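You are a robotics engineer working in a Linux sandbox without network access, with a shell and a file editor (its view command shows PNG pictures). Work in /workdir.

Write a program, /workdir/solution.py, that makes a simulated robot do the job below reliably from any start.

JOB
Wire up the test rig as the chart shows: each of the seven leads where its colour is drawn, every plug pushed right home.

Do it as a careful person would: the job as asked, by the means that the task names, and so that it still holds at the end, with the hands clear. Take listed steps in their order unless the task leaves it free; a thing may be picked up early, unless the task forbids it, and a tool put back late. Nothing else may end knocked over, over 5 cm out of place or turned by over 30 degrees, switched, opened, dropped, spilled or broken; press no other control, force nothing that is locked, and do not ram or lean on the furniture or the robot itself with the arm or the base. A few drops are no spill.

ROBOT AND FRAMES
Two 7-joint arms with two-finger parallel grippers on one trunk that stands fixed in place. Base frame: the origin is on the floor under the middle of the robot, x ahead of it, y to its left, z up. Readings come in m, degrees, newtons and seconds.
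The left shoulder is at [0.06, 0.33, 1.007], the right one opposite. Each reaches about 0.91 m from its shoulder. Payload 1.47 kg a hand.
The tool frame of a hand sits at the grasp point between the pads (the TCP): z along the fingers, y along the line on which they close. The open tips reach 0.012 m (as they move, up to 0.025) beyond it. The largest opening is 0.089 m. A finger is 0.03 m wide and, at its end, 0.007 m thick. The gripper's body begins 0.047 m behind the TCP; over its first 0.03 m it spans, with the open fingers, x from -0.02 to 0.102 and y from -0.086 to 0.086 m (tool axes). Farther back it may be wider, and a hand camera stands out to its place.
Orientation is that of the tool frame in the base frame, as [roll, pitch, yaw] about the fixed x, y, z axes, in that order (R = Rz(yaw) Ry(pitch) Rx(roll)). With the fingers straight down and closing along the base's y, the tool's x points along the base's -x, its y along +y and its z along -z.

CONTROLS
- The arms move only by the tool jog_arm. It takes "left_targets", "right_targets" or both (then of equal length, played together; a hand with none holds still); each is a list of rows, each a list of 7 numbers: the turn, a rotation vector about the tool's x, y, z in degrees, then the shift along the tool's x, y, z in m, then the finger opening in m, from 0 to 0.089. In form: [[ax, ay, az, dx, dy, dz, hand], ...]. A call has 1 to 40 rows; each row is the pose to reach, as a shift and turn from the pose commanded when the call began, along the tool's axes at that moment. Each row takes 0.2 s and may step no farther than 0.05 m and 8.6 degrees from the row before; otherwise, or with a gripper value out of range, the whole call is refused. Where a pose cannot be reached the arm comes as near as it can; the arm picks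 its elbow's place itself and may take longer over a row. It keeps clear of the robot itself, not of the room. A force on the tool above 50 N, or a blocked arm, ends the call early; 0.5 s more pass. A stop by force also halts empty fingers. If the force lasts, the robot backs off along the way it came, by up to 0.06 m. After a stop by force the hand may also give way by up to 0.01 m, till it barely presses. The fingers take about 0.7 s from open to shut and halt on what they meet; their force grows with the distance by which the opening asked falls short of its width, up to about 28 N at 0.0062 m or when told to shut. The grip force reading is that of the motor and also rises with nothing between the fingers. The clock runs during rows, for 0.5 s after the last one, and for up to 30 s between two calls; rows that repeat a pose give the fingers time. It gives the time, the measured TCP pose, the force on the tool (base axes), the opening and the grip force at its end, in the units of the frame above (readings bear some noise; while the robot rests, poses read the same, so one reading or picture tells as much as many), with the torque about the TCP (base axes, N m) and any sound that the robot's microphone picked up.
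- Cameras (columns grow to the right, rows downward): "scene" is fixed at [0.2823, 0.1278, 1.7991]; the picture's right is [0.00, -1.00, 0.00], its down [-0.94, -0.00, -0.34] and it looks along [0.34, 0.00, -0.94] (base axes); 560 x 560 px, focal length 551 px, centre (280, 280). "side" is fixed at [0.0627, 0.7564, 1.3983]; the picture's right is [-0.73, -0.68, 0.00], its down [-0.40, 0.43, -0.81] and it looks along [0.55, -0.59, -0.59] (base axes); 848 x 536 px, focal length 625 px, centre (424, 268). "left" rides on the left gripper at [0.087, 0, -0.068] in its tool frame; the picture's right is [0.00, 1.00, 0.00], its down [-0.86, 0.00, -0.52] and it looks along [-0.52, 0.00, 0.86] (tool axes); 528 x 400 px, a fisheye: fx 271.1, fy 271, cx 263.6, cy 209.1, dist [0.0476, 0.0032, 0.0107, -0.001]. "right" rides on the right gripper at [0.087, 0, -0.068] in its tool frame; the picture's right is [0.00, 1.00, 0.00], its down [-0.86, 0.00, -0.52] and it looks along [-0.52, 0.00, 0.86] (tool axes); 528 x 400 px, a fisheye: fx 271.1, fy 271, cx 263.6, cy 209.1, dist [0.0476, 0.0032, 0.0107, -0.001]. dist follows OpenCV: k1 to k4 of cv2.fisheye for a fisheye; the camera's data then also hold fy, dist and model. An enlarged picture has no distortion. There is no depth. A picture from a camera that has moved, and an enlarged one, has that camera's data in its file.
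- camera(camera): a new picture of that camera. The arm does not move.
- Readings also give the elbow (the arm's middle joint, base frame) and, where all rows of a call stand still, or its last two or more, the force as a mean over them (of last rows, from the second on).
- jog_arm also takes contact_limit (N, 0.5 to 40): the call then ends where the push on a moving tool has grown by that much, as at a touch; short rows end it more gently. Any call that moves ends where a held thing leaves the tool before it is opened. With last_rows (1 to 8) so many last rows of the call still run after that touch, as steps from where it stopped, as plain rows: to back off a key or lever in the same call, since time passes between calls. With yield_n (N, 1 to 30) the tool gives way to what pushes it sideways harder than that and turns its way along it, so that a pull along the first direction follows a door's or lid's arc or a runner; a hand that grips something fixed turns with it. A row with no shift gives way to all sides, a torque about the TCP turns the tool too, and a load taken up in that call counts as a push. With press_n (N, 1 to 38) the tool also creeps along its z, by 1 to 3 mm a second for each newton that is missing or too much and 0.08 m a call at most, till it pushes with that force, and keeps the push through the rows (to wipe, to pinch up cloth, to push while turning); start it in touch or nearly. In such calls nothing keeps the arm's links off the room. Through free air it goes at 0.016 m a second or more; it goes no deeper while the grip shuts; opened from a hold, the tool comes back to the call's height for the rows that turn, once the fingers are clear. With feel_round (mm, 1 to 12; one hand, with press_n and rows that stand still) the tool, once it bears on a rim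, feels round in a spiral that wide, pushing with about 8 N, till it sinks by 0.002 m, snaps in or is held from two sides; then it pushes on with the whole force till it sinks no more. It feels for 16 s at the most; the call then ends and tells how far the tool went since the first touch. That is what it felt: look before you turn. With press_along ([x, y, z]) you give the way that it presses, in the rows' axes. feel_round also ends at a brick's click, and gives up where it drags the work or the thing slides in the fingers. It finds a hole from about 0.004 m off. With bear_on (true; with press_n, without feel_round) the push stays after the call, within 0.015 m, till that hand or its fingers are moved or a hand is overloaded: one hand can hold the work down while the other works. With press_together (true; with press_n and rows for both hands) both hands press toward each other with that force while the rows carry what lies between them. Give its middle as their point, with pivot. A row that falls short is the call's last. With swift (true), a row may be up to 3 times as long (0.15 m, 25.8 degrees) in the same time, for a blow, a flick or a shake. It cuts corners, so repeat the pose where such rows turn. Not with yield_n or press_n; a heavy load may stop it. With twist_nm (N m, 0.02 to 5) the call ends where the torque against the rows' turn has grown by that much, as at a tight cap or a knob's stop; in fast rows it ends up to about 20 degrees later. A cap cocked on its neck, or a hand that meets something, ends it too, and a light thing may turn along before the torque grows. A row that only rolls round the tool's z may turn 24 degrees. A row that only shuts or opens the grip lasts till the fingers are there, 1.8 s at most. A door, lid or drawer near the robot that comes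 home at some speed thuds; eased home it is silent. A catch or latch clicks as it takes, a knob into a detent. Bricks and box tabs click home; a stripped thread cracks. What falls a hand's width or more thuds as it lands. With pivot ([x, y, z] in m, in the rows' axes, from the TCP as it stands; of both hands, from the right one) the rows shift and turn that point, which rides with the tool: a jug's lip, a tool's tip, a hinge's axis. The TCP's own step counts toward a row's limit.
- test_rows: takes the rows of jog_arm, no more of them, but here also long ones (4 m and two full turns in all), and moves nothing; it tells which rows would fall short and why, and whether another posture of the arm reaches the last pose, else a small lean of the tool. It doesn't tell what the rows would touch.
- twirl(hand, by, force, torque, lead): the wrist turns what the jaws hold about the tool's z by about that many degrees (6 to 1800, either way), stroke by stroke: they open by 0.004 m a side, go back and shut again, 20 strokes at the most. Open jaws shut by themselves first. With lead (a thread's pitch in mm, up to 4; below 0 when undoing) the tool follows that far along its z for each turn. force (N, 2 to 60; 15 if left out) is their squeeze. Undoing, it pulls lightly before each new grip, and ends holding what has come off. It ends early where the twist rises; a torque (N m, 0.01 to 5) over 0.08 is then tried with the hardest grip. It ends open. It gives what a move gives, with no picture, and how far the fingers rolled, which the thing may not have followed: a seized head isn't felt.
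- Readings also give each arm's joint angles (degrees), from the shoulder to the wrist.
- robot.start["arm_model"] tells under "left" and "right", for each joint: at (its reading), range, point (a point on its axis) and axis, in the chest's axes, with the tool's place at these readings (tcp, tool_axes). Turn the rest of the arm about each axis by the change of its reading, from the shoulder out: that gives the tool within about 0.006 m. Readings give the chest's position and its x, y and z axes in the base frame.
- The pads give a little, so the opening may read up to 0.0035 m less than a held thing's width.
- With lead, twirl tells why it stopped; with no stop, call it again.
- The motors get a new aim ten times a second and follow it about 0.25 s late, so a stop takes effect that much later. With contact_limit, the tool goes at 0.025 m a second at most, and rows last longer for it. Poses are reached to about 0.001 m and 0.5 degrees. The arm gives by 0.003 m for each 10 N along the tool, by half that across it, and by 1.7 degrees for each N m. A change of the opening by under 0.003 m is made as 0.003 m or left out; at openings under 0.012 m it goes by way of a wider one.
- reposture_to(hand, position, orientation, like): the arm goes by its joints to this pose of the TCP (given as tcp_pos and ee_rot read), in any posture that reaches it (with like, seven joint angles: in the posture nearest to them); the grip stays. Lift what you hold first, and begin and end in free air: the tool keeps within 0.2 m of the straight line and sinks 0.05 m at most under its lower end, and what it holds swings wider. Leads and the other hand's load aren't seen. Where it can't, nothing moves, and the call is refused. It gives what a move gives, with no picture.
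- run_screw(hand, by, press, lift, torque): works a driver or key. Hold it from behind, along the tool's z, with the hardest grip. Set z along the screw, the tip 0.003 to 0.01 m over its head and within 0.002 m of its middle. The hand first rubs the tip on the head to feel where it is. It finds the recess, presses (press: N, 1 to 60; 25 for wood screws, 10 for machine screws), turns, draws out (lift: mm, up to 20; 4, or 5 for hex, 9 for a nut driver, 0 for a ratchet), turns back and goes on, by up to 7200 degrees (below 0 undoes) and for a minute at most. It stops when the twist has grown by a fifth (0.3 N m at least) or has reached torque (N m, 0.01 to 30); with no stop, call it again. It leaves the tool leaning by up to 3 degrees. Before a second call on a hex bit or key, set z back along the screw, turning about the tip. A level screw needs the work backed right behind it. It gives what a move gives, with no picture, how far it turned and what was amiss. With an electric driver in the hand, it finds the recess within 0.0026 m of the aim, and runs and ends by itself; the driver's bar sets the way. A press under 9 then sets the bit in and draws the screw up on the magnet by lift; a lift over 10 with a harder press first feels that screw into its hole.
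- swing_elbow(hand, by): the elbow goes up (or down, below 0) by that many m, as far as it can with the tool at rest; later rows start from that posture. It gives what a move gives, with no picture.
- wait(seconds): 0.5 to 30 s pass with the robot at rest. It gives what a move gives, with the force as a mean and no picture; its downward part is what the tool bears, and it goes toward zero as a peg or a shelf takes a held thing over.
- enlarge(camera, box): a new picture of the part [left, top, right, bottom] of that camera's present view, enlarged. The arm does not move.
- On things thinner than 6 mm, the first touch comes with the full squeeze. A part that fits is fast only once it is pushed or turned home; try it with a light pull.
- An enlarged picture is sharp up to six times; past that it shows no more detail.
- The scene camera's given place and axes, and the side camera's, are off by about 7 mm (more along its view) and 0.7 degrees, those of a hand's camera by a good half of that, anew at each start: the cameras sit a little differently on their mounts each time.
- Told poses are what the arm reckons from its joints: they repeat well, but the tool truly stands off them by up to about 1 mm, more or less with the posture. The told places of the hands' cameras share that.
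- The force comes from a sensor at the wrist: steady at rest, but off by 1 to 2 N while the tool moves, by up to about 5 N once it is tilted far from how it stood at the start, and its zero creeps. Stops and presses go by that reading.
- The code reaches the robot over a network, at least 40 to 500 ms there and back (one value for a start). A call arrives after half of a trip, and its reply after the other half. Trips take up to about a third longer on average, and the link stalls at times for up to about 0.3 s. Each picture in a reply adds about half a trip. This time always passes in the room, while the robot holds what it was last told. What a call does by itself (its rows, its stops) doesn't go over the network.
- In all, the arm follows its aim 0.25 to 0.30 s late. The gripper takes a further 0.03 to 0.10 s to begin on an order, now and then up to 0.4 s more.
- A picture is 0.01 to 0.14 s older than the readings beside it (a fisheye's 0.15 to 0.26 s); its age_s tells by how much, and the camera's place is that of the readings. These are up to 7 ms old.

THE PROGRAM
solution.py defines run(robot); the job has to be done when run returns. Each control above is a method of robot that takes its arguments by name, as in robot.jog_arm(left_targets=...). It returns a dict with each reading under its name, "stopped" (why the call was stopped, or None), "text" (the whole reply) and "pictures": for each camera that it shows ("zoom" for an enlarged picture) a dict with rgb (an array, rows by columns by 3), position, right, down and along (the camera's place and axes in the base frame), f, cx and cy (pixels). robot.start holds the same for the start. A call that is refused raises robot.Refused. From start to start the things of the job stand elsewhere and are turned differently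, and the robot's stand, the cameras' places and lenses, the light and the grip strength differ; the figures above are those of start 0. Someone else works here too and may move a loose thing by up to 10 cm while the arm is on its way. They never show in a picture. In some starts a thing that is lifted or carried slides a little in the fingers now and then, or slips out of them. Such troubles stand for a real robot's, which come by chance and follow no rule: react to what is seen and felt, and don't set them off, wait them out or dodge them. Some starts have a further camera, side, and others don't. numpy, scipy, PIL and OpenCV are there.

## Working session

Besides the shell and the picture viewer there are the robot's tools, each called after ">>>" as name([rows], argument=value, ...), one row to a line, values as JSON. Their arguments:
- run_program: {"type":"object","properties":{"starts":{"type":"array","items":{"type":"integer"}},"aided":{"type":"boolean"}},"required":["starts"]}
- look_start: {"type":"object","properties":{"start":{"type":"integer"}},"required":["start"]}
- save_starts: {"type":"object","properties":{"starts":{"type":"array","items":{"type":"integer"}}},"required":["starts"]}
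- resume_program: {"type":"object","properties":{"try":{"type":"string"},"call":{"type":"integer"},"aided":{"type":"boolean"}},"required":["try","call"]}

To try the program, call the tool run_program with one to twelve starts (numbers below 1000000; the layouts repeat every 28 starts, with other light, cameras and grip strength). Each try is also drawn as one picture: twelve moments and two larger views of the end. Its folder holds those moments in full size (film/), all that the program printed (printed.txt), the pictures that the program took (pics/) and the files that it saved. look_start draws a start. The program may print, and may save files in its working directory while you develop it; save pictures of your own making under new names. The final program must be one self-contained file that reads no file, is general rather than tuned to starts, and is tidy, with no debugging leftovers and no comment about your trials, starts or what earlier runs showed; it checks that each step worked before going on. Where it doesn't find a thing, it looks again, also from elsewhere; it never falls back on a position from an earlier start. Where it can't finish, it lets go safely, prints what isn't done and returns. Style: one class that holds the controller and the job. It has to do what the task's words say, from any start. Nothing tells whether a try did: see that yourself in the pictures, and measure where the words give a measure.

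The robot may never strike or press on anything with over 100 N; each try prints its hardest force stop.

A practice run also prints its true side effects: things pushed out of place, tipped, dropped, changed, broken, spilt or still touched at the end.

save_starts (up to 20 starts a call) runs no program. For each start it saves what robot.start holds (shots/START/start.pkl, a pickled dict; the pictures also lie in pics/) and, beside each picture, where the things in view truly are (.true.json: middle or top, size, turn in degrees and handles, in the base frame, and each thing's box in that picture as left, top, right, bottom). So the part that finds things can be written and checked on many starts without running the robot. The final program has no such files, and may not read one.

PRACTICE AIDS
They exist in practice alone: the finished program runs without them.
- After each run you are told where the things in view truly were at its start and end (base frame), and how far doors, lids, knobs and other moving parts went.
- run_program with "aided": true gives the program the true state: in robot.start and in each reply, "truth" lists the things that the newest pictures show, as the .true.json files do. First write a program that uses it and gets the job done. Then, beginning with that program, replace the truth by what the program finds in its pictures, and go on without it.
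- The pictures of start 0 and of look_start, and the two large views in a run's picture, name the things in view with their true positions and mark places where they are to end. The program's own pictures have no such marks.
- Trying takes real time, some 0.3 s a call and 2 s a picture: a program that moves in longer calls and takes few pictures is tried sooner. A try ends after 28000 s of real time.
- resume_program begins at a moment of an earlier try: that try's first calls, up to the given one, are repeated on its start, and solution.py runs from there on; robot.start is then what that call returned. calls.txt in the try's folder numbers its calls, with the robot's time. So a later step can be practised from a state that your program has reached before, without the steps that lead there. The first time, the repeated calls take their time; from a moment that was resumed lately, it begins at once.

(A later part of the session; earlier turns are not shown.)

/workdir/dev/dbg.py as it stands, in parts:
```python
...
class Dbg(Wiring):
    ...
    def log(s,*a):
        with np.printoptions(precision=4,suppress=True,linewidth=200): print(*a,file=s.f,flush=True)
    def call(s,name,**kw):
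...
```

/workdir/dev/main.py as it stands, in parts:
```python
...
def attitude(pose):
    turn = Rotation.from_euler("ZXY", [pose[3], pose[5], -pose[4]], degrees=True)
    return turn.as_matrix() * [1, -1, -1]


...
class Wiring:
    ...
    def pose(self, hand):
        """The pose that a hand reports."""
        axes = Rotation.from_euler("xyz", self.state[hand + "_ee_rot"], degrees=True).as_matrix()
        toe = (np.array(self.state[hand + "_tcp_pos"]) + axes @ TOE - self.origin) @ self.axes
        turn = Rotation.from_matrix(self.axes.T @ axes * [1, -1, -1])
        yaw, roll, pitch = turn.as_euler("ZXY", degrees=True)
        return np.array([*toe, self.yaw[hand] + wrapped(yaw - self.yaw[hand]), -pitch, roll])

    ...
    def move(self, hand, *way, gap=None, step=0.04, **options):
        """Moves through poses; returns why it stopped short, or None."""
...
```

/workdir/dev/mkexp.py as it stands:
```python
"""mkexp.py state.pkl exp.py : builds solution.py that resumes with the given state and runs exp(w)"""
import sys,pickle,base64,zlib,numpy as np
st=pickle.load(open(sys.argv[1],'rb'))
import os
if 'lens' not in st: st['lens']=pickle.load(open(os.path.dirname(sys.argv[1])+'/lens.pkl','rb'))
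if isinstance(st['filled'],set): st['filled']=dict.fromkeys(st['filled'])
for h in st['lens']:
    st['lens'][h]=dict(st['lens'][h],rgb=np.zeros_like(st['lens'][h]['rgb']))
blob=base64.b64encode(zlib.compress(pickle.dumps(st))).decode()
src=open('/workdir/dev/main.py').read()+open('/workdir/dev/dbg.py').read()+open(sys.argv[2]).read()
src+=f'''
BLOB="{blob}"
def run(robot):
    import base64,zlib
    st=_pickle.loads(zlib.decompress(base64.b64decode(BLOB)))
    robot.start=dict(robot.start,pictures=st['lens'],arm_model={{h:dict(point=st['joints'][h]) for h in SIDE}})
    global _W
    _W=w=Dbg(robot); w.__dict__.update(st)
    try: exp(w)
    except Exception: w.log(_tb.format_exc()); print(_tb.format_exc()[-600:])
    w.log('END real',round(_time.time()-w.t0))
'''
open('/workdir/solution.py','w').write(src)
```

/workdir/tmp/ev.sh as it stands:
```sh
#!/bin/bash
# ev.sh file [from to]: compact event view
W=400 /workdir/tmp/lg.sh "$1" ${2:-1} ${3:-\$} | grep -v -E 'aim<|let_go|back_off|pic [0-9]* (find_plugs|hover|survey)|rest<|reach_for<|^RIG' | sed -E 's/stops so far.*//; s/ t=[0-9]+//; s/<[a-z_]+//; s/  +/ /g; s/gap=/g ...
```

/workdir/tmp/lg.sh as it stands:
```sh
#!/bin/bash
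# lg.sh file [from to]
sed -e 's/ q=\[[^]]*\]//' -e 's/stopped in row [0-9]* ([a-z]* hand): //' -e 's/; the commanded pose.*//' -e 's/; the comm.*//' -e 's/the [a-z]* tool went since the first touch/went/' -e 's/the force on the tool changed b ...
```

>>> run_program(starts=[1,3,4,5,6], aided=true)

```text
start 1: the program ran to its end; ended at 794 s after 1965 calls; force stops 0; side effects: none; picture: runs/023_start1/film.png
truly, at the start (base frame, m): black lead middle [0.607, 0.377, 0.753]; black plug middle [0.479, 0.355, 0.756], turned -73.0 degrees; black plug middle [0.489, 0.323, 0.756], turned -73.0 degrees; red lead middle [0.678, 0.469, 0.754]; red plug middle [0.549, 0.458, 0.756], turned -79.0 degrees; red plug middle [0.556, 0.425, 0.756], turned -78.0 degrees; yellow lead middle [0.572, 0.465, 0.753]; yellow plug middle [0.443, 0.46, 0.756], turned -80.0 degrees; yellow plug middle [0.448, 0.427, 0.756], turned -80.0 degrees; grey lead middle [0.695, 0.613, 0.753]; grey plug middle [0.57, 0.6, 0.756], turned -76.0 degrees; grey plug middle [0.578, 0.567, 0.756], turned -76.0 degrees; white lead middle [0.594, -0.075, 0.752]; white plug middle [0.47, -0.055, 0.754], turned -91.0 degrees; white plug middle [0.469, -0.089, 0.754], turned -91.0 degrees; blue lead middle [0.616, -0.158, 0.752]
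truly, at the end (base frame, m): black lead middle [0.615, 0.271, 0.844]; black plug middle [0.517, 0.275, 0.795], turned -90.0 degrees; black plug middle [0.617, 0.243, 0.829], turned 0.0 degrees; red lead middle [0.625, 0.421, 0.754]; red plug middle [0.533, 0.465, 0.756], turned -79.0 degrees; red plug middle [0.474, 0.4, 0.756], turned -88.0 degrees; yellow lead middle [0.571, 0.461, 0.753]; yellow plug middle [0.439, 0.459, 0.756], turned -82.0 degrees; yellow plug middle [0.449, 0.425, 0.756], turned -85.0 degrees; grey lead middle [0.695, 0.613, 0.753]; grey plug middle [0.57, 0.6, 0.756], turned -76.0 degrees; grey plug middle [0.578, 0.567, 0.756], turned -76.0 degrees; white lead middle [0.594, -0.075, 0.752]; white plug middle [0.47, -0.055, 0.754], turned -91.0 degrees; white plug middle [0.469, -0.089, 0.754], turned -91.0 degrees; blue lead middle [0.616, -0.158, 0.752]
            ^^^^^^^^^^^^^^^^^^^^^^^^^^
KeyError: 'time cap'

start 3: the program ran to its end; ended at 981 s after 835 calls; force stops 0; side effects: none; picture: runs/023_start3/film.png
truly, at the start (base frame, m): black lead middle [0.647, 0.22, 0.753]; black plug middle [0.518, 0.205, 0.756], turned -76.0 degrees; black plug middle [0.527, 0.172, 0.756], turned -76.0 degrees; red lead middle [0.627, 0.261, 0.753]; red plug middle [0.518, 0.29, 0.756], turned -122.0 degrees; red plug middle [0.5, 0.261, 0.756], turned -122.0 degrees; yellow lead middle [0.546, 0.354, 0.753]; yellow plug middle [0.419, 0.377, 0.756], turned -93.0 degrees; yellow plug middle [0.418, 0.343, 0.756], turned -93.0 degrees; grey lead middle [0.635, 0.481, 0.753]; grey plug middle [0.51, 0.455, 0.756], turned -64.0 degrees; grey plug middle [0.525, 0.425, 0.756], turned -64.0 degrees; white lead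 middle [0.592, -0.204, 0.752]; white plug middle [0.466, -0.22, 0.754], turned -62.0 degrees; white plug middle [0.482, -0.25, 0.754], turned -62.0 degrees; blue lead middle [0.455, -0.228, 0.757]
truly, at the end (base frame, m): black lead middle [0.565, 0.097, 0.843]; black plug middle [0.467, 0.125, 0.795], turned -90.0 degrees; black plug middle [0.567, 0.093, 0.829], turned 0.0 degrees; red lead middle [0.633, 0.062, 0.862]; red plug middle [0.567, 0.007, 0.803], turned -90.0 degrees; red plug middle [0.567, 0.128, 0.829], turned -91.0 degrees; yellow lead middle [0.562, 0.068, 0.865]; yellow plug middle [0.567, -0.031, 0.803], turned -90.0 degrees; yellow plug middle [0.467, 0.082, 0.795], turned -90.0 degrees; grey lead middle [0.544, -0.033, 0.876]; grey plug middle [0.443, -0.04, 0.794], turned 179.0 degrees; grey plug middle [0.567, 0.058, 0.83], turned -90.0 degrees; white lead middle [0.568, -0.26, 0.753]; white plug middle [0.444, -0.23, 0.754], turned -78.0 degrees; white plug middle [0.503, -0.335, 0.755], turned 24.0 degrees; blue lead middle [0.496, -0.274, 0.755]
            ^^^^^^^^^^^^^^^^^^^^^^^^^^
KeyError: 'time cap'

start 4: the program ran to its end; ended at 953 s after 527 calls; force stops 0; side effects: tr yellow lead b is still touched; picture: runs/023_start4/film.png
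truly, at the start (base frame, m): black lead middle [0.599, 0.291, 0.753]; black plug middle [0.477, 0.327, 0.756], turned -103.0 degrees; black plug middle [0.469, 0.294, 0.756], turned -103.0 degrees; red lead middle [0.502, 0.312, 0.755]; red plug middle [0.375, 0.312, 0.756], turned -84.0 degrees; red plug middle [0.378, 0.278, 0.756], turned -84.0 degrees; yellow lead middle [0.605, 0.389, 0.753]; yellow plug middle [0.493, 0.455, 0.756], turned -113.0 degrees; yellow plug middle [0.48, 0.423, 0.756], turned -113.0 degrees; grey lead middle [0.61, 0.474, 0.753]; grey plug middle [0.502, 0.539, 0.756], turned -113.0 degrees; grey plug middle [0.488, 0.507, 0.756], turned -113.0 degrees; white lead middle [0.475, -0.077, 0.759]; white plug middle [0.343, -0.087, 0.754], turned -76.0 degrees; white plug middle [0.367, -0.104, 0.754], turned -77.0 degrees; blue lead middle [0.558, -0.213, 0.752]
truly, at the end (base frame, m): black lead middle [0.563, 0.215, 0.841]; black plug middle [0.467, 0.225, 0.795], turned -92.0 degrees; black plug middle [0.567, 0.193, 0.829], turned -90.0 degrees; red lead middle [0.584, 0.157, 0.842]; red plug middle [0.567, 0.228, 0.832], turned -91.0 degrees; red plug middle [0.567, 0.107, 0.803], turned -90.0 degrees; yellow lead middle [0.474, 0.438, 1.107]; yellow plug middle [0.472, 0.429, 0.882], turned 138.0 degrees; yellow plug middle [0.43, 0.437, 1.237], turned -91.0 degrees; grey lead middle [0.611, 0.475, 0.753]; grey plug middle [0.502, 0.539, 0.756], turned -113.0 degrees; grey plug middle [0.489, 0.509, 0.756], turned -107.0 degrees; white lead middle [0.475, -0.077, 0.759]; white plug middle [0.343, -0.087, 0.754], turned -76.0 degrees; white plug middle [0.367, -0.104, 0.754], turned -77.0 degrees; blue lead middle [0.558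, -0.213, 0.752]
            ^^^^^^^^^^^^^^^^^^^^^^^^^^
KeyError: 'time cap'

start 5: the program ran to its end; ended at 915 s after 483 calls; force stops 0; side effects: tr grey lead b is still touched; picture: runs/023_start5/film.png
truly, at the start (base frame, m): black lead middle [0.708, 0.189, 0.753]; black plug middle [0.58, 0.203, 0.756], turned -89.0 degrees; black plug middle [0.58, 0.169, 0.756], turned -89.0 degrees; red lead middle [0.625, 0.293, 0.753]; red plug middle [0.497, 0.3, 0.756], turned -84.0 degrees; red plug middle [0.501, 0.266, 0.756], turned -84.0 degrees; yellow lead middle [0.707, 0.308, 0.753]; yellow plug middle [0.581, 0.338, 0.756], turned -95.0 degrees; yellow plug middle [0.578, 0.304, 0.756], turned -95.0 degrees; grey lead middle [0.71, 0.433, 0.753]; grey plug middle [0.584, 0.429, 0.756], turned -80.0 degrees; grey plug middle [0.59, 0.395, 0.756], turned -80.0 degrees; white lead middle [0.713, -0.193, 0.756]; white plug middle [0.587, -0.196, 0.754], turned -60.0 degrees; white plug middle [0.603, -0.226, 0.754], turned -60.0 degrees; blue lead middle [0.664, -0.255, 0.752]
truly, at the end (base frame, m): black lead middle [0.644, 0.121, 0.851]; black plug middle [0.567, 0.126, 0.795], turned -90.0 degrees; black plug middle [0.667, 0.093, 0.829], turned -84.0 degrees; red lead middle [0.669, 0.107, 0.869]; red plug middle [0.667, 0.007, 0.804], turned -174.0 degrees; red plug middle [0.667, 0.128, 0.832], turned -86.0 degrees; yellow lead middle [0.672, 0.062, 0.844]; yellow plug middle [0.667, -0.031, 0.803], turned -179.0 degrees; yellow plug middle [0.567, 0.082, 0.795], turned -90.0 degrees; grey lead middle [0.609, 0.106, 0.816]; grey plug middle [0.569, 0.267, 0.759], turned -11.0 degrees; grey plug middle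 [0.667, 0.058, 0.833], turned -90.0 degrees; white lead middle [0.713, -0.193, 0.756]; white plug middle [0.587, -0.196, 0.754], turned -60.0 degrees; white plug middle [0.603, -0.226, 0.754], turned -60.0 degrees; blue lead middle [0.664, -0.255, 0.752]
            ^^^^^^^^^^^^^^^^^^^^^^^^^^
KeyError: 'time cap'

start 6: the program ran to its end; ended at 79 s after 66 calls; force stops 0; side effects: none; picture: runs/023_start6/film.png
truly, at the start (base frame, m): black lead middle [0.73, 0.333, 0.755]; black plug middle [0.656, 0.355, 0.756], turned -125.0 degrees; black plug middle [0.636, 0.327, 0.756], turned -123.0 degrees; red lead middle [0.647, 0.371, 0.756]; red plug middle [0.536, 0.376, 0.756], turned -113.0 degrees; red plug middle [0.523, 0.345, 0.756], turned -113.0 degrees; yellow lead middle [0.632, 0.368, 0.753]; yellow plug middle [0.535, 0.454, 0.756], turned -124.0 degrees; yellow plug middle [0.516, 0.426, 0.756], turned -124.0 degrees; grey lead middle [0.67, 0.542, 0.753]; grey plug middle [0.556, 0.595, 0.756], turned -107.0 degrees; grey plug middle [0.546, 0.563, 0.756], turned -107.0 degrees; white lead middle [0.757, -0.078, 0.752]; white plug middle [0.636, -0.045, 0.754], turned -98.0 degrees; white plug middle [0.631, -0.078, 0.754], turned -98.0 degrees; blue lead middle [0.664, -0.156, 0.752]
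truly, at the end (base frame, m): black lead middle [0.73, 0.333, 0.755]; black plug middle [0.656, 0.355, 0.756], turned -125.0 degrees; black plug middle [0.636, 0.327, 0.756], turned -123.0 degrees; red lead middle [0.647, 0.371, 0.756]; red plug middle [0.536, 0.376, 0.756], turned -113.0 degrees; red plug middle [0.523, 0.345, 0.756], turned -113.0 degrees; yellow lead middle [0.632, 0.368, 0.753]; yellow plug middle [0.535, 0.454, 0.756], turned -124.0 degrees; yellow plug middle [0.516, 0.426, 0.756], turned -124.0 degrees; grey lead middle [0.67, 0.542, 0.753]; grey plug middle [0.556, 0.595, 0.756], turned -107.0 degrees; grey plug middle [0.546, 0.563, 0.756], turned -107.0 degrees; white lead middle [0.757, -0.078, 0.752]; white plug middle [0.636, -0.045, 0.754], turned -98.0 degrees; white plug middle [0.631, -0.078, 0.754], turned -98.0 degrees; blue lead middle [0.664, -0.156, 0.752]
the rig was not found")
RuntimeError: the rig was not found
```

```bash
cd /workdir; grep -n -E '^(==|!!|END|>>)' runs/023_start5/log.txt | cut -c1-90 | head -40; W=130 tmp/ev.sh runs/023_start5/log.txt | awk '/== red supply/,/== red meter/' | grep -v -E 'pic|detect' | head -50
```

```text
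23:== black jig - call 30 real 52
31:>> take banana [21. 88.  0.] 4
33:>> take banana [ 20. 123.   0.] 0
51:== black supply - call 54 real 119
59:>> take banana [12. 88.  0.] 316
61:>> shift banana [12. 88.  0.] 316
75:>> take banana [-45. 258.   0.] 304
99:== red supply + call 98 real 241
107:>> take banana [-59. 186.   0.] 8
131:== red meter A call 128 real 343
139:>> take banana [-37. 200.   0.] 328
142:>> shift banana [-37. 200.   0.] 328
156:>> take banana [-60. 215.   0.] 328
159:>> shift banana [-60. 215.   0.] 328
173:>> take banana [-60. 246.   0.] 328
176:>> nudge banana [-60. 246.   0.] 328
187:>> take banana [-78. 258.   0.] 328
206:== yellow jig + call 195 real 511
214:>> take banana [ 19. 221.   0.] 356
232:== yellow meter COM call 219 real 583
240:>> take banana [ 13. 226.   0.] 288
258:== grey supply 12V call 243 real 662
266:>> take barrel [ 27. 315.   0.] 8
284:== grey hub 12V call 267 real 754
292:>> take barrel [ 21. 177.   0.] 300
294:>> shift barrel [ 21. 177.   0.] 300
308:>> take barrel [ 11. 186.   0.] 300
310:>> shift barrel [ 11. 186.   0.] 300
325:>> take barrel [  0. 181.   0.] 304
327:>> nudge barrel [  0. 181.   0.] 304
338:>> take barrel [ -4. 187.   0.] 304
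341:!! grey to hub 12V: something lies under the fingers
350:>> take barrel [ -3. 186.   0.] 304
352:>> nudge barrel [ -3. 186.   0.] 304
363:>> take barrel [ -3. 187.   0.] 304
365:>> shift barrel [ -3. 187.   0.] 304
373:>> lay_anew supply 12V
393:== grey hub 12V call 362 real 1105
400:>> take barrel [ 19. 176.   0.] 300
402:>> shift barrel [ 19. 176.   0.] 300
== red supply + call 98 real 241
>> take banana [-59. 186. 0.] 8
 108 touch_down l [-47.5 187.7 0.5 | 8 -30.0 0] F=[0.0,-0.2,0.4] g21.6 TOUCH
 109 fingers l [-47.5 187.7 0.7 | 8 -30.0 0] F=[-0.1,-0.2,0.2] g12.0
 110 gauge l [-38.5 4.4 199.7 | -12 60.3 -0] F=[-0.1,0.1,-0.7] g12.0
 112 fit_held l [-23.0 5.6 215.7 | -12 60.3 -0] F=[-0.1,-0.2,-0.7] g12.0
 held 0 lean 60 tip -6.0 -44.0 roll 0 true tilt 0
 114 push_in l [105.6 45.8 144.6 | -0 59.8 0] F=[0.2,0.1,-0.8] g12.0
 115 push_in l [107.0 46.1 120.6 | -0 60.0 -0] F=[-0.3,0.3,-0.4] g12.0
 116 press l [104.8 47.1 101.2 | 0 61.7 -0] F=[-0.1,-0.1,0.3] g12.0 went: [-0.002,0.0005,-0.0134] SANK
 117 press l [104.9 47.2 100.6 | 0 64.2 -1] F=[-3.0,1.7,26.5] g12.0
 118 press l [104.8 47.3 101.0 | 0 64.3 -1] F=[-1.0,0.1,1.7] g12.0 TOUCH
 119 fingers l [106.0 47.8 100.2 | 0 64.4 -1] F=[-0.1,0.1,-0.5] g16.1
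 120 push_in l [110.7 46.6 103.7 | -0 60.0 0] F=[-0.2,0.1,-0.6] g16.1
 121 press l [110.6 47.4 103.0 | 0 62.4 -1] F=[-1.3,0.7,27.3] g12.0
 122 press l [110.9 47.6 102.6 | 0 62.5 -1] F=[-1.0,0.9,2.0] g12.0 heard: snap TOUCH
 123 fingers l [110.9 47.7 101.6 | 0 62.6 -1] F=[0.1,0.1,-0.4] g16.1
 124 push_in l [112.0 47.4 102.4 | -0 59.7 -0] F=[-0.2,0.3,-0.7] g16.1
 125 press l [111.1 47.4 102.4 | 0 61.3 -1] F=[-1.1,0.5,17.1] g12.0
 126 press l [111.1 47.4 102.7 | 0 61.3 -1] F=[-0.9,0.1,0.9] g12.0 TOUCH
 127 fingers l [111.1 47.2 101.4 | 0 61.3 -1] F=[-0.2,0.1,-0.5] g18.7
 128 deliver l [46.3 46.8 226.8 | 0 26.4 -1] F=[-0.2,0.3,-0.5] g18.7
== red meter A call 128 real 343
```

```bash
cd /workdir; for s in 1 3 4 5; do W=130 tmp/ev.sh runs/023_start$s/log.txt | awk '/^==/{if(n)print n, o; n=$2" "$3" "$4; o=""} / press /{ if(/went/){match($0,/went: \[[^]]*\]/); o=o" "substr($0,RSTART+6,RLENGTH-6)} else if(!/TOUCH/){ o=o" p"$6} ; if(/snap/) o=o"*"} END{print n,o}' | awk 'NF>3' | cut -c1-150; echo; done; cat > dev/x1.py <<'E'
def tz(w,hand):
    p=w.pose(hand); w.call('enlarge',camera=hand,box=[200,100,330,260])
    for t in w.truth or []:
        if t['name']=='red plug' and t['tilt']<30: return t['centre'],t['tilt'],t['foot_top_z']
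def exp(w):
    hand='left'; w.yaw[hand]=0; w.gap[hand]=0
    w.move(hand,w.pose(hand)+[-0.002,0.0005,-0.006,0,0,0],step=0.002)
    for i in range(18):
        w.call('jog_arm',left_targets=[[0,0,0,*(np.array([0,0,-0.002])@attitude(w.pose(hand))).tolist(),0]]*3)
        w.log('     T',w.state['left_wrist_torque'],tz(w,hand) if i>7 else '')
E
python dev/mkexp.py runs/023_start5/state_0098.pkl dev/x1.py
```

```text
black jig -  [-0.0012,-0.0023,-0.0166]* p67.7
black supply -  [0.0041,-0.001,-0.0167]* p67.6
black supply -  [0.0062,-0.0025,-0.0168]* p67.6
black supply -  [-0.0026,-0.001,-0.0121] p97.8* p101.3

black jig -  [-0.0004,0.0,-0.0108]* p67.6
black supply -  [-0.0006,-0.0003,-0.0112]* p102.1
red supply +  [-0.0006,0.0,-0.011]* p101.9
red meter A  [-0.0007,0.0,-0.0111]* p75.7
yellow jig +  [-0.0005,-0.0001,-0.0116]* p67.4
yellow meter COM  [-0.0006,0.0001,-0.0109]* p75.6
grey supply 12V  [-0.0006,0.0,-0.0077]* p101.7
grey hub 12V  [-0.0004,0.0,-0.0075]* p66.3
white jig DATA  [-0.0055,0.0002,-0.0046] [-0.0001,0.0047,-0.0022] p63.5 p64.0 [-0.0013,0.011,-0.0005]

black jig -  [-0.0008,-0.0001,-0.0112]* p67.7
black supply -  [-0.0008,0.0001,-0.0109]* p101.0
red supply +  [-0.0018,-0.0007,-0.0148] p103.3 p103.8 [0.0042,-0.0008,-0.0134] [0.0041,0.0,-0.0139] [-0.001,0.0002,-0.0084] p101.1 p103.1 p106.7 [0.00
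red meter A  [-0.0006,-0.0002,-0.0112]* p75.3 [0.0037,0.0001,-0.0122] [0.0054,0.0001,-0.0115] [0.0046,-0.0003,-0.0113]
red supply +  [-0.0015,-0.0009,-0.014] p100.7 p103.9* p101.6
red meter A  [-0.0008,0.0002,-0.0114]* p75.9
yellow meter COM  [-0.0007,0.0002,-0.0109]* p76.1

black jig -  [-0.0004,0.0002,-0.0124]* p68.2
black supply -  [-0.0017,0.0005,-0.01] p103.6 p100.9* p101.0
red supply +  [-0.002,0.0005,-0.0134] p100.6 p103.0* p102.4
red meter A  [-0.0013,0.0017,-0.0161]* p75.6
yellow jig +  [-0.0007,0.0002,-0.0112]* p67.7
yellow meter COM  [-0.0012,0.0005,-0.0123]* p75.3
grey supply 12V  [-0.0009,0.0005,-0.0104]* p101.7
grey hub 12V  [0.0042,0.0002,-0.0103]* p101.6
grey hub 12V  [-0.0001,0.0004,-0.0047] p62.1 p64.8 [0.005,0.0008,-0.0052] [0.005,0.0006,-0.0053] [0.0047,0.0016,-0.0077]
```

>>> resume_program(try="023_start5", call=115, aided=true)

```text
start 5: the program ran to its end; ended at 233 s after 29 calls; force stops 0; side effects: tr red lead b is still touched; picture: runs/024_start5/film.png
truly, at the start (base frame, m): black lead middle [0.708, 0.189, 0.753]; black plug middle [0.58, 0.203, 0.756], turned -89.0 degrees; black plug middle [0.58, 0.169, 0.756], turned -89.0 degrees; red lead middle [0.625, 0.293, 0.753]; red plug middle [0.497, 0.3, 0.756], turned -84.0 degrees; red plug middle [0.501, 0.266, 0.756], turned -84.0 degrees; yellow lead middle [0.707, 0.308, 0.753]; yellow plug middle [0.581, 0.338, 0.756], turned -95.0 degrees; yellow plug middle [0.578, 0.304, 0.756], turned -95.0 degrees; grey lead middle [0.71, 0.433, 0.753]; grey plug middle [0.584, 0.429, 0.756], turned -80.0 degrees; grey plug middle [0.59, 0.395, 0.756], turned -80.0 degrees; white lead middle [0.713, -0.193, 0.756]; white plug middle [0.587, -0.196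, 0.754], turned -60.0 degrees; white plug middle [0.603, -0.226, 0.754], turned -60.0 degrees; blue lead middle [0.664, -0.255, 0.752]
truly, at the end (base frame, m): black lead middle [0.668, 0.115, 0.843]; black plug middle [0.567, 0.125, 0.795], turned -90.0 degrees; black plug middle [0.667, 0.093, 0.829], turned -90.0 degrees; red lead middle [0.676, 0.191, 0.796]; red plug middle [0.523, 0.286, 0.756], turned 113.0 degrees; red plug middle [0.668, 0.128, 0.831], turned -89.0 degrees; yellow lead middle [0.707, 0.308, 0.753]; yellow plug middle [0.581, 0.338, 0.756], turned -95.0 degrees; yellow plug middle [0.578, 0.303, 0.756], turned -95.0 degrees; grey lead middle [0.71, 0.433, 0.753]; grey plug middle [0.584, 0.429, 0.756], turned -80.0 degrees; grey plug middle [0.59, 0.395, 0.756], turned -80.0 degrees; white lead middle [0.713, -0.193, 0.756]; white plug middle [0.587, -0.196, 0.754], turned -60.0 degrees; white plug middle [0.603, -0.226, 0.754], turned -60.0 degrees; blue lead middle [0.664, -0.255, 0.752]
```

```bash
cd /workdir; W=150 tmp/lg.sh runs/024_start5/log.txt | sed -E 's/t=[0-9]+ exp<run l//; s/gap=.*//' | tr -s ' ' | paste - - | cut -c1-170; W=150 tmp/ev.sh runs/023_start1/log.txt 28 110 | grep -v -E 'pic|detect|fit_held|fingers' | head -50
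```

```text
 99 [104.6 46.3 114.8 | -0 60.0 -0] F=[-0.1, 0.0, -0.5] 	 100 [104.8 46.4 112.9 | -0 60.0 -0] F=[-0.1, 0.3, -0.4] 
 T [0.0, -0.05, -0.02] 	 101 [105.2 47.0 110.9 | -0 60.1 -0] F=[0.1, 0.5, 1.4] 
 T [-0.02, -0.06, -0.02] 	 102 [105.4 46.8 110.3 | -0 60.2 -0] F=[-0.6, 0.3, 2.8] 
 T [0.02, -0.08, 0.02] 	 103 [105.2 46.9 109.5 | -0 60.3 -0] F=[-1.6, 0.4, 5.0] 
 T [0.04, -0.05, 0.05] 	 104 [105.3 46.9 106.2 | -0 60.2 -0] F=[-0.5, 0.1, 2.2] 
 T [-0.01, -0.11, -0.01] 	 105 [105.4 46.8 105.2 | -0 60.3 -0] F=[-1.5, 0.5, 4.0] 
 T [-0.01, -0.1, -0.02] 	 106 [105.1 47.0 104.6 | 0 60.4 -0] F=[-3.0, 1.1, 6.6] 
 T [-0.01, -0.1, -0.04] 	 107 [105.2 47.0 104.1 | 0 60.5 -0] F=[-4.2, 1.4, 9.1] 
 T [0.02, -0.1, 0.0] 	 108 [105.1 47.0 103.8 | 0 60.6 -0] F=[-5.2, 1.7, 10.9] 
 T [0.05, -0.12, 0.02] ([0.667, 0.128, 0.834], 0, [0.81, 0.858])	 110 [105.0 46.8 103.1 | 0 60.7 -0] F=[-5.9, 2.0, 12.9] 
 T [0.05, -0.12, 0.02] ([0.667, 0.128, 0.833], 0, [0.809, 0.857])	 112 [105.3 46.8 102.7 | 0 60.9 -0] F=[-6.7, 2.5, 15.0] 
 T [0.06, -0.18, 0.01] ([0.667, 0.128, 0.833], 0, [0.809, 0.857])	 114 [105.8 47.1 101.2 | 0 60.9 -0] F=[-6.5, 2.6, 15.0] 
 T [0.03, -0.13, 0.04] ([0.667, 0.128, 0.831], 1, [0.807, 0.855])	 116 [105.9 47.1 101.1 | 0 61.2 -0] F=[-7.4, 3.3, 17.9] 
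 T [0.06, -0.23, 0.07] ([0.667, 0.128, 0.831], 1, [0.807, 0.855])	 118 [106.2 47.2 100.4 | 0 61.3 -0] F=[-8.7, 3.7, 19.7] 
 T [0.08, -0.28, 0.06] ([0.667, 0.128, 0.831], 1, [0.807, 0.855])	 120 [106.8 47.3 100.2 | 0 61.6 -1] F=[-9.1, 4.3, 22.0] 
 T [0.0, -0.39, 0.08] ([0.668, 0.128, 0.831], 2, [0.807, 0.855])	 122 [107.2 47.3 100.1 | 0 61.9 -1] F=[-9.6, 4.7, 24.5] 
 T [0.03, -0.48, 0.08] ([0.668, 0.128, 0.831], 3, [0.807, 0.855])	 124 [107.6 47.6 99.6 | 0 62.2 -1] F=[-9.9, 4.4, 26.9] 
 T [0.01, -0.53, 0.03] ([0.668, 0.128, 0.831], 3, [0.807, 0.855])	 126 [108.1 47.5 99.2 | 0 62.4 -1] F=[-9.7, 4.5, 28.2] 
 T [0.08, -0.6, 0.08] ([0.668, 0.128, 0.831], 4, [0.806, 0.855])	END real 64
>> take banana [-20. 92. 0.] 16
 no way
>> take banana [-30. 125. 0.] 16
 43 touch_down l [-18.6 127.9 0.6 | 16 -29.9 0] F=[-0.1,-0.6,0.9] g21.6 TOUCH
 45 gauge l [13.0 5.2 200.1 | -12 59.9 -0] F=[1.5,0.8,-0.2] g12.0
 held 0 lean 60 tip -6.0 -44.0 roll 0 true tilt 1
 49 push_in l [5.3 42.9 111.2 | -0 60.2 0] F=[1.6,0.7,0.3] g12.0
 50 push_in l [6.7 43.5 86.8 | 0 59.7 -0] F=[1.5,0.8,0.3] g12.0
 51 press l [5.3 41.5 66.2 | 0 61.2 -0] F=[2.8,0.6,0.7] g12.0 went: [-0.0012,-0.0023,-0.0166] heard: snap SANK
 53 push_in l [11.4 41.5 67.8 | -0 59.9 -0] F=[1.7,0.7,0.3] g16.0
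 54 press l [11.2 41.1 67.7 | 0 60.7 -0] F=[0.9,1.1,17.3] g12.0
 55 press l [11.5 41.3 67.7 | 0 60.3 -0] F=[4.4,-0.1,0.1] g12.0 TOUCH
 57 deliver l [-55.4 41.5 191.9 | -0 24.8 -0] F=[0.6,0.1,0.2] g18.8
== black supply - call 57 real 126
 cannot follow [ 0.01 0.25 0.22 -60. 18. 0. ] (row 2: joint 6,7 at its end (1 is at the shoulder); short by 0.084 m
 cannot follow [ -0. 0.24 0.22 -30. 18. 0. ] (row 1: joint 6,7 at its end (1 is at the shoulder); short by 0.007 m
 cannot follow [ 0.02 0.25 0.22 -90. 18. 0. ] (row 2: joint 6,7 at its end (1 is at the shoulder); short by 0.046 m
 cannot follow [ 0.03 0.21 0.23 -60. 8. 0. ] (row 2: joint 6,7 at its end (1 is at the shoulder); short by 0.075 m
 cannot follow [ 0.01 0.25 0.27 -60. 18. 0. ] (row 2: joint 6,7 at its end (1 is at the shoulder); short by 0.091 m
 cannot follow [ 0.03 0.22 0.23 -30. 8. 0. ] (row 1: joint 6,7 at its end (1 is at the shoulder); short by 0.022 m
 cannot follow [ 0.02 0.21 0.23 -90. 8. 0. ] (row 2: joint 6,7 at its end (1 is at the shoulder); short by 0.037 m
 cannot follow [ -0. 0.24 0.27 -30. 18. 0. ] (row 1: joint 6,7 at its end (1 is at the shoulder); short by 0.017 m
 cannot follow [ 0.02 0.25 0.27 -90. 18. 0. ] (row 2: joint 6,7 at its end (1 is at the shoulder); short by 0.05 m 
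 cannot follow [ 0.05 0.17 0.24 -60. -4. 0. ] (row 2: joint 6,7 at its end (1 is at the shoulder); short by 0.071 m
 cannot follow [ 0.03 0.21 0.28 -60. 8. 0. ] (row 2: joint 6,7 at its end (1 is at the shoulder); short by 0.082 m
 cannot follow [ 0.01 0.25 0.32 -60. 18. 0. ] (row 2: joint 6,7 at its end (1 is at the shoulder); short by 0.103 m
 cannot follow [ 0.08 0.19 0.24 -30. -4. 0. ] (row 2: joint 6,7 at its end (1 is at the shoulder); short by 0.055 m
 cannot follow [ 0.02 0.16 0.24 -90. -4. 0. ] (row 2: joint 6,7 at its end (1 is at the shoulder); short by 0.027 m
 cannot follow [ 0.04 0.21 0.28 -30. 8. 0. ] (row 1: joint 6,7 at its end (1 is at the shoulder); short by 0.036 m
 cannot follow [ 0.02 0.2 0.28 -90. 8. 0. ] (row 2: joint 6,7 at its end (1 is at the shoulder); short by 0.039 m
 cannot follow [ -0. 0.24 0.32 -30. 18. 0. ] (row 1: joint 6,7 at its end (1 is at the shoulder); short by 0.032 m
 cannot follow [ 0.02 0.25 0.32 -90. 18. 0. ] (row 2: joint 6,7 at its end (1 is at the shoulder); short by 0.055 m
 cannot follow [ 0.09 0.1 0.26 -60. -16. 0. ] (row 2: joint 6,7 at its end (1 is at the shoulder); short by 0.084 m
 cannot follow [ 0.07 0.15 0.29 -60. -4. 0. ] (row 2: joint 6,7 at its end (1 is at the shoulder); short by 0.083 m
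 cannot follow [ 0.04 0.2 0.33 -60. 8. 0. ] (row 2: joint 6,7 at its end (1 is at the shoulder); short by 0.095 m
 cannot follow [ 0.02 0.08 0.26 -90. -16. 0. ] (row 2: joint 6,7 at its end (1 is at the shoulder); short by 0.022 m
 cannot follow [ 0.1 0.18 0.29 -30. -4. 0. ] (row 2: joint 6,7 at its end (1 is at the shoulder); short by 0.077 m
 cannot follow [ 0.02 0.13 0.29 -90. -4. 0. ] (row 2: joint 6,7 at its end (1 is at the shoulder); short by 0.029 m
 cannot follow [ 0.05 0.21 0.33 -30. 8. 0. ] (row 1: joint 6,7 at its end (1 is at the shoulder); short by 0.056 m
 cannot follow [ 0.02 0.19 0.33 -90. 8. 0. ] (row 2: joint 6,7 at its end (1 is at the shoulder); short by 0.044 m
 cannot follow [ 0.11 0.07 0.31 -60. -16. 0. ] (row 2: joint 6,7 at its end (1 is at the shoulder); short by 0.106 m
 cannot follow [ 0.08 0.13 0.34 -60. -4. 0. ] (row 2: joint 6,7 at its end (1 is at the shoulder); short by 0.102 m
 cannot follow [ 0.02 -0.03 0.28 -90. -28. 0. ] (row 2: joint 6,7 at its end (1 is at the shoulder); short by 0.026 m
 cannot follow [ 0.02 0.04 0.31 -90. -16. 0. ] (row 2: joint 6,7 at its end (1 is at the shoulder); short by 0.026 m
 cannot follow [ 0.12 0.17 0.34 -30. -4. 0. ] (row 2: joint 6,7 at its end (1 is at the shoulder); short by 0.104 m
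 cannot follow [ 0.02 0.11 0.34 -90. -4. 0. ] (row 2: joint 6,7 at its end (1 is at the shoulder); short by 0.035 m
 cannot follow [ 0.02 -0.09 0.33 -90. -28. 0. ] (row 2: joint 6,7 at its end (1 is at the shoulder); short by 0.04 m 
 cannot follow [ 0.02 0.01 0.36 -90. -16. 0. ] (row 2: joint 6,7 at its end (1 is at the shoulder); short by 0.036 m
 cannot follow [ 0.05 0.12 0.22 -100. 18. 0. ] (row 2: joint 6,7 at its end (1 is at the shoulder); short by 0.03 m 
 cannot follow [ 0.04 0.12 0.22 -70. 18. 0. ] (row 2: joint 6,7 at its end (1 is at the shoulder); short by 0.051 m
```

```bash
cd /workdir && wc -l dev/*.py && ls runs | tail -20 && ls tmp | head -80
```

```text
   127 dev/base.py
    96 dev/dbg.py
    80 dev/dbg_v3.py
    22 dev/e1.py
    34 dev/e2.py
    16 dev/e3.py
    23 dev/e4.py
    41 dev/e5.py
    13 dev/e6.py
    12 dev/e7.py
  1102 dev/main.py
   834 dev/main_v1.py
   966 dev/main_v2.py
   960 dev/main_v3.py
    23 dev/mkexp.py
    10 dev/x1.py
    19 dev/x2.py
    16 dev/x3.py
    19 dev/x4.py
    21 dev/x5.py
     9 dev/x6.py
  4443 total
016_start4
017_start0
017_start1
017_start4
018_start1
019_start1
020_start0
021_start0
021_start1
021_start2
021_start3
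021_start4
021_start5
022_start5
023_start1
023_start3
023_start4
023_start5
023_start6
024_start5
a.png
a1.py
a10.py
a11.py
a12.py
a13.py
a2.py
a3.py
a4.py
a5.py
a6.py
a7.py
a8.py
a9.py
b.png
e1.py
ed.py
ev.sh
hist.py
hv.py
ik2.py
ikt.py
lg.sh
lib.py
lt.py
m.png
m0.png
m1.png
m2.png
m3.png
mk.py
mo.py
mont.py
obs.pkl
ov.py
pk.py
pl.py
r1.py
rigf.py
rigs.pkl
t1.py
t10.py
t11.py
t12.py
t2.py
t3.py
t4.py
t5.py
t6.py
t7.py
t8.py
t9.py
tri.py
```

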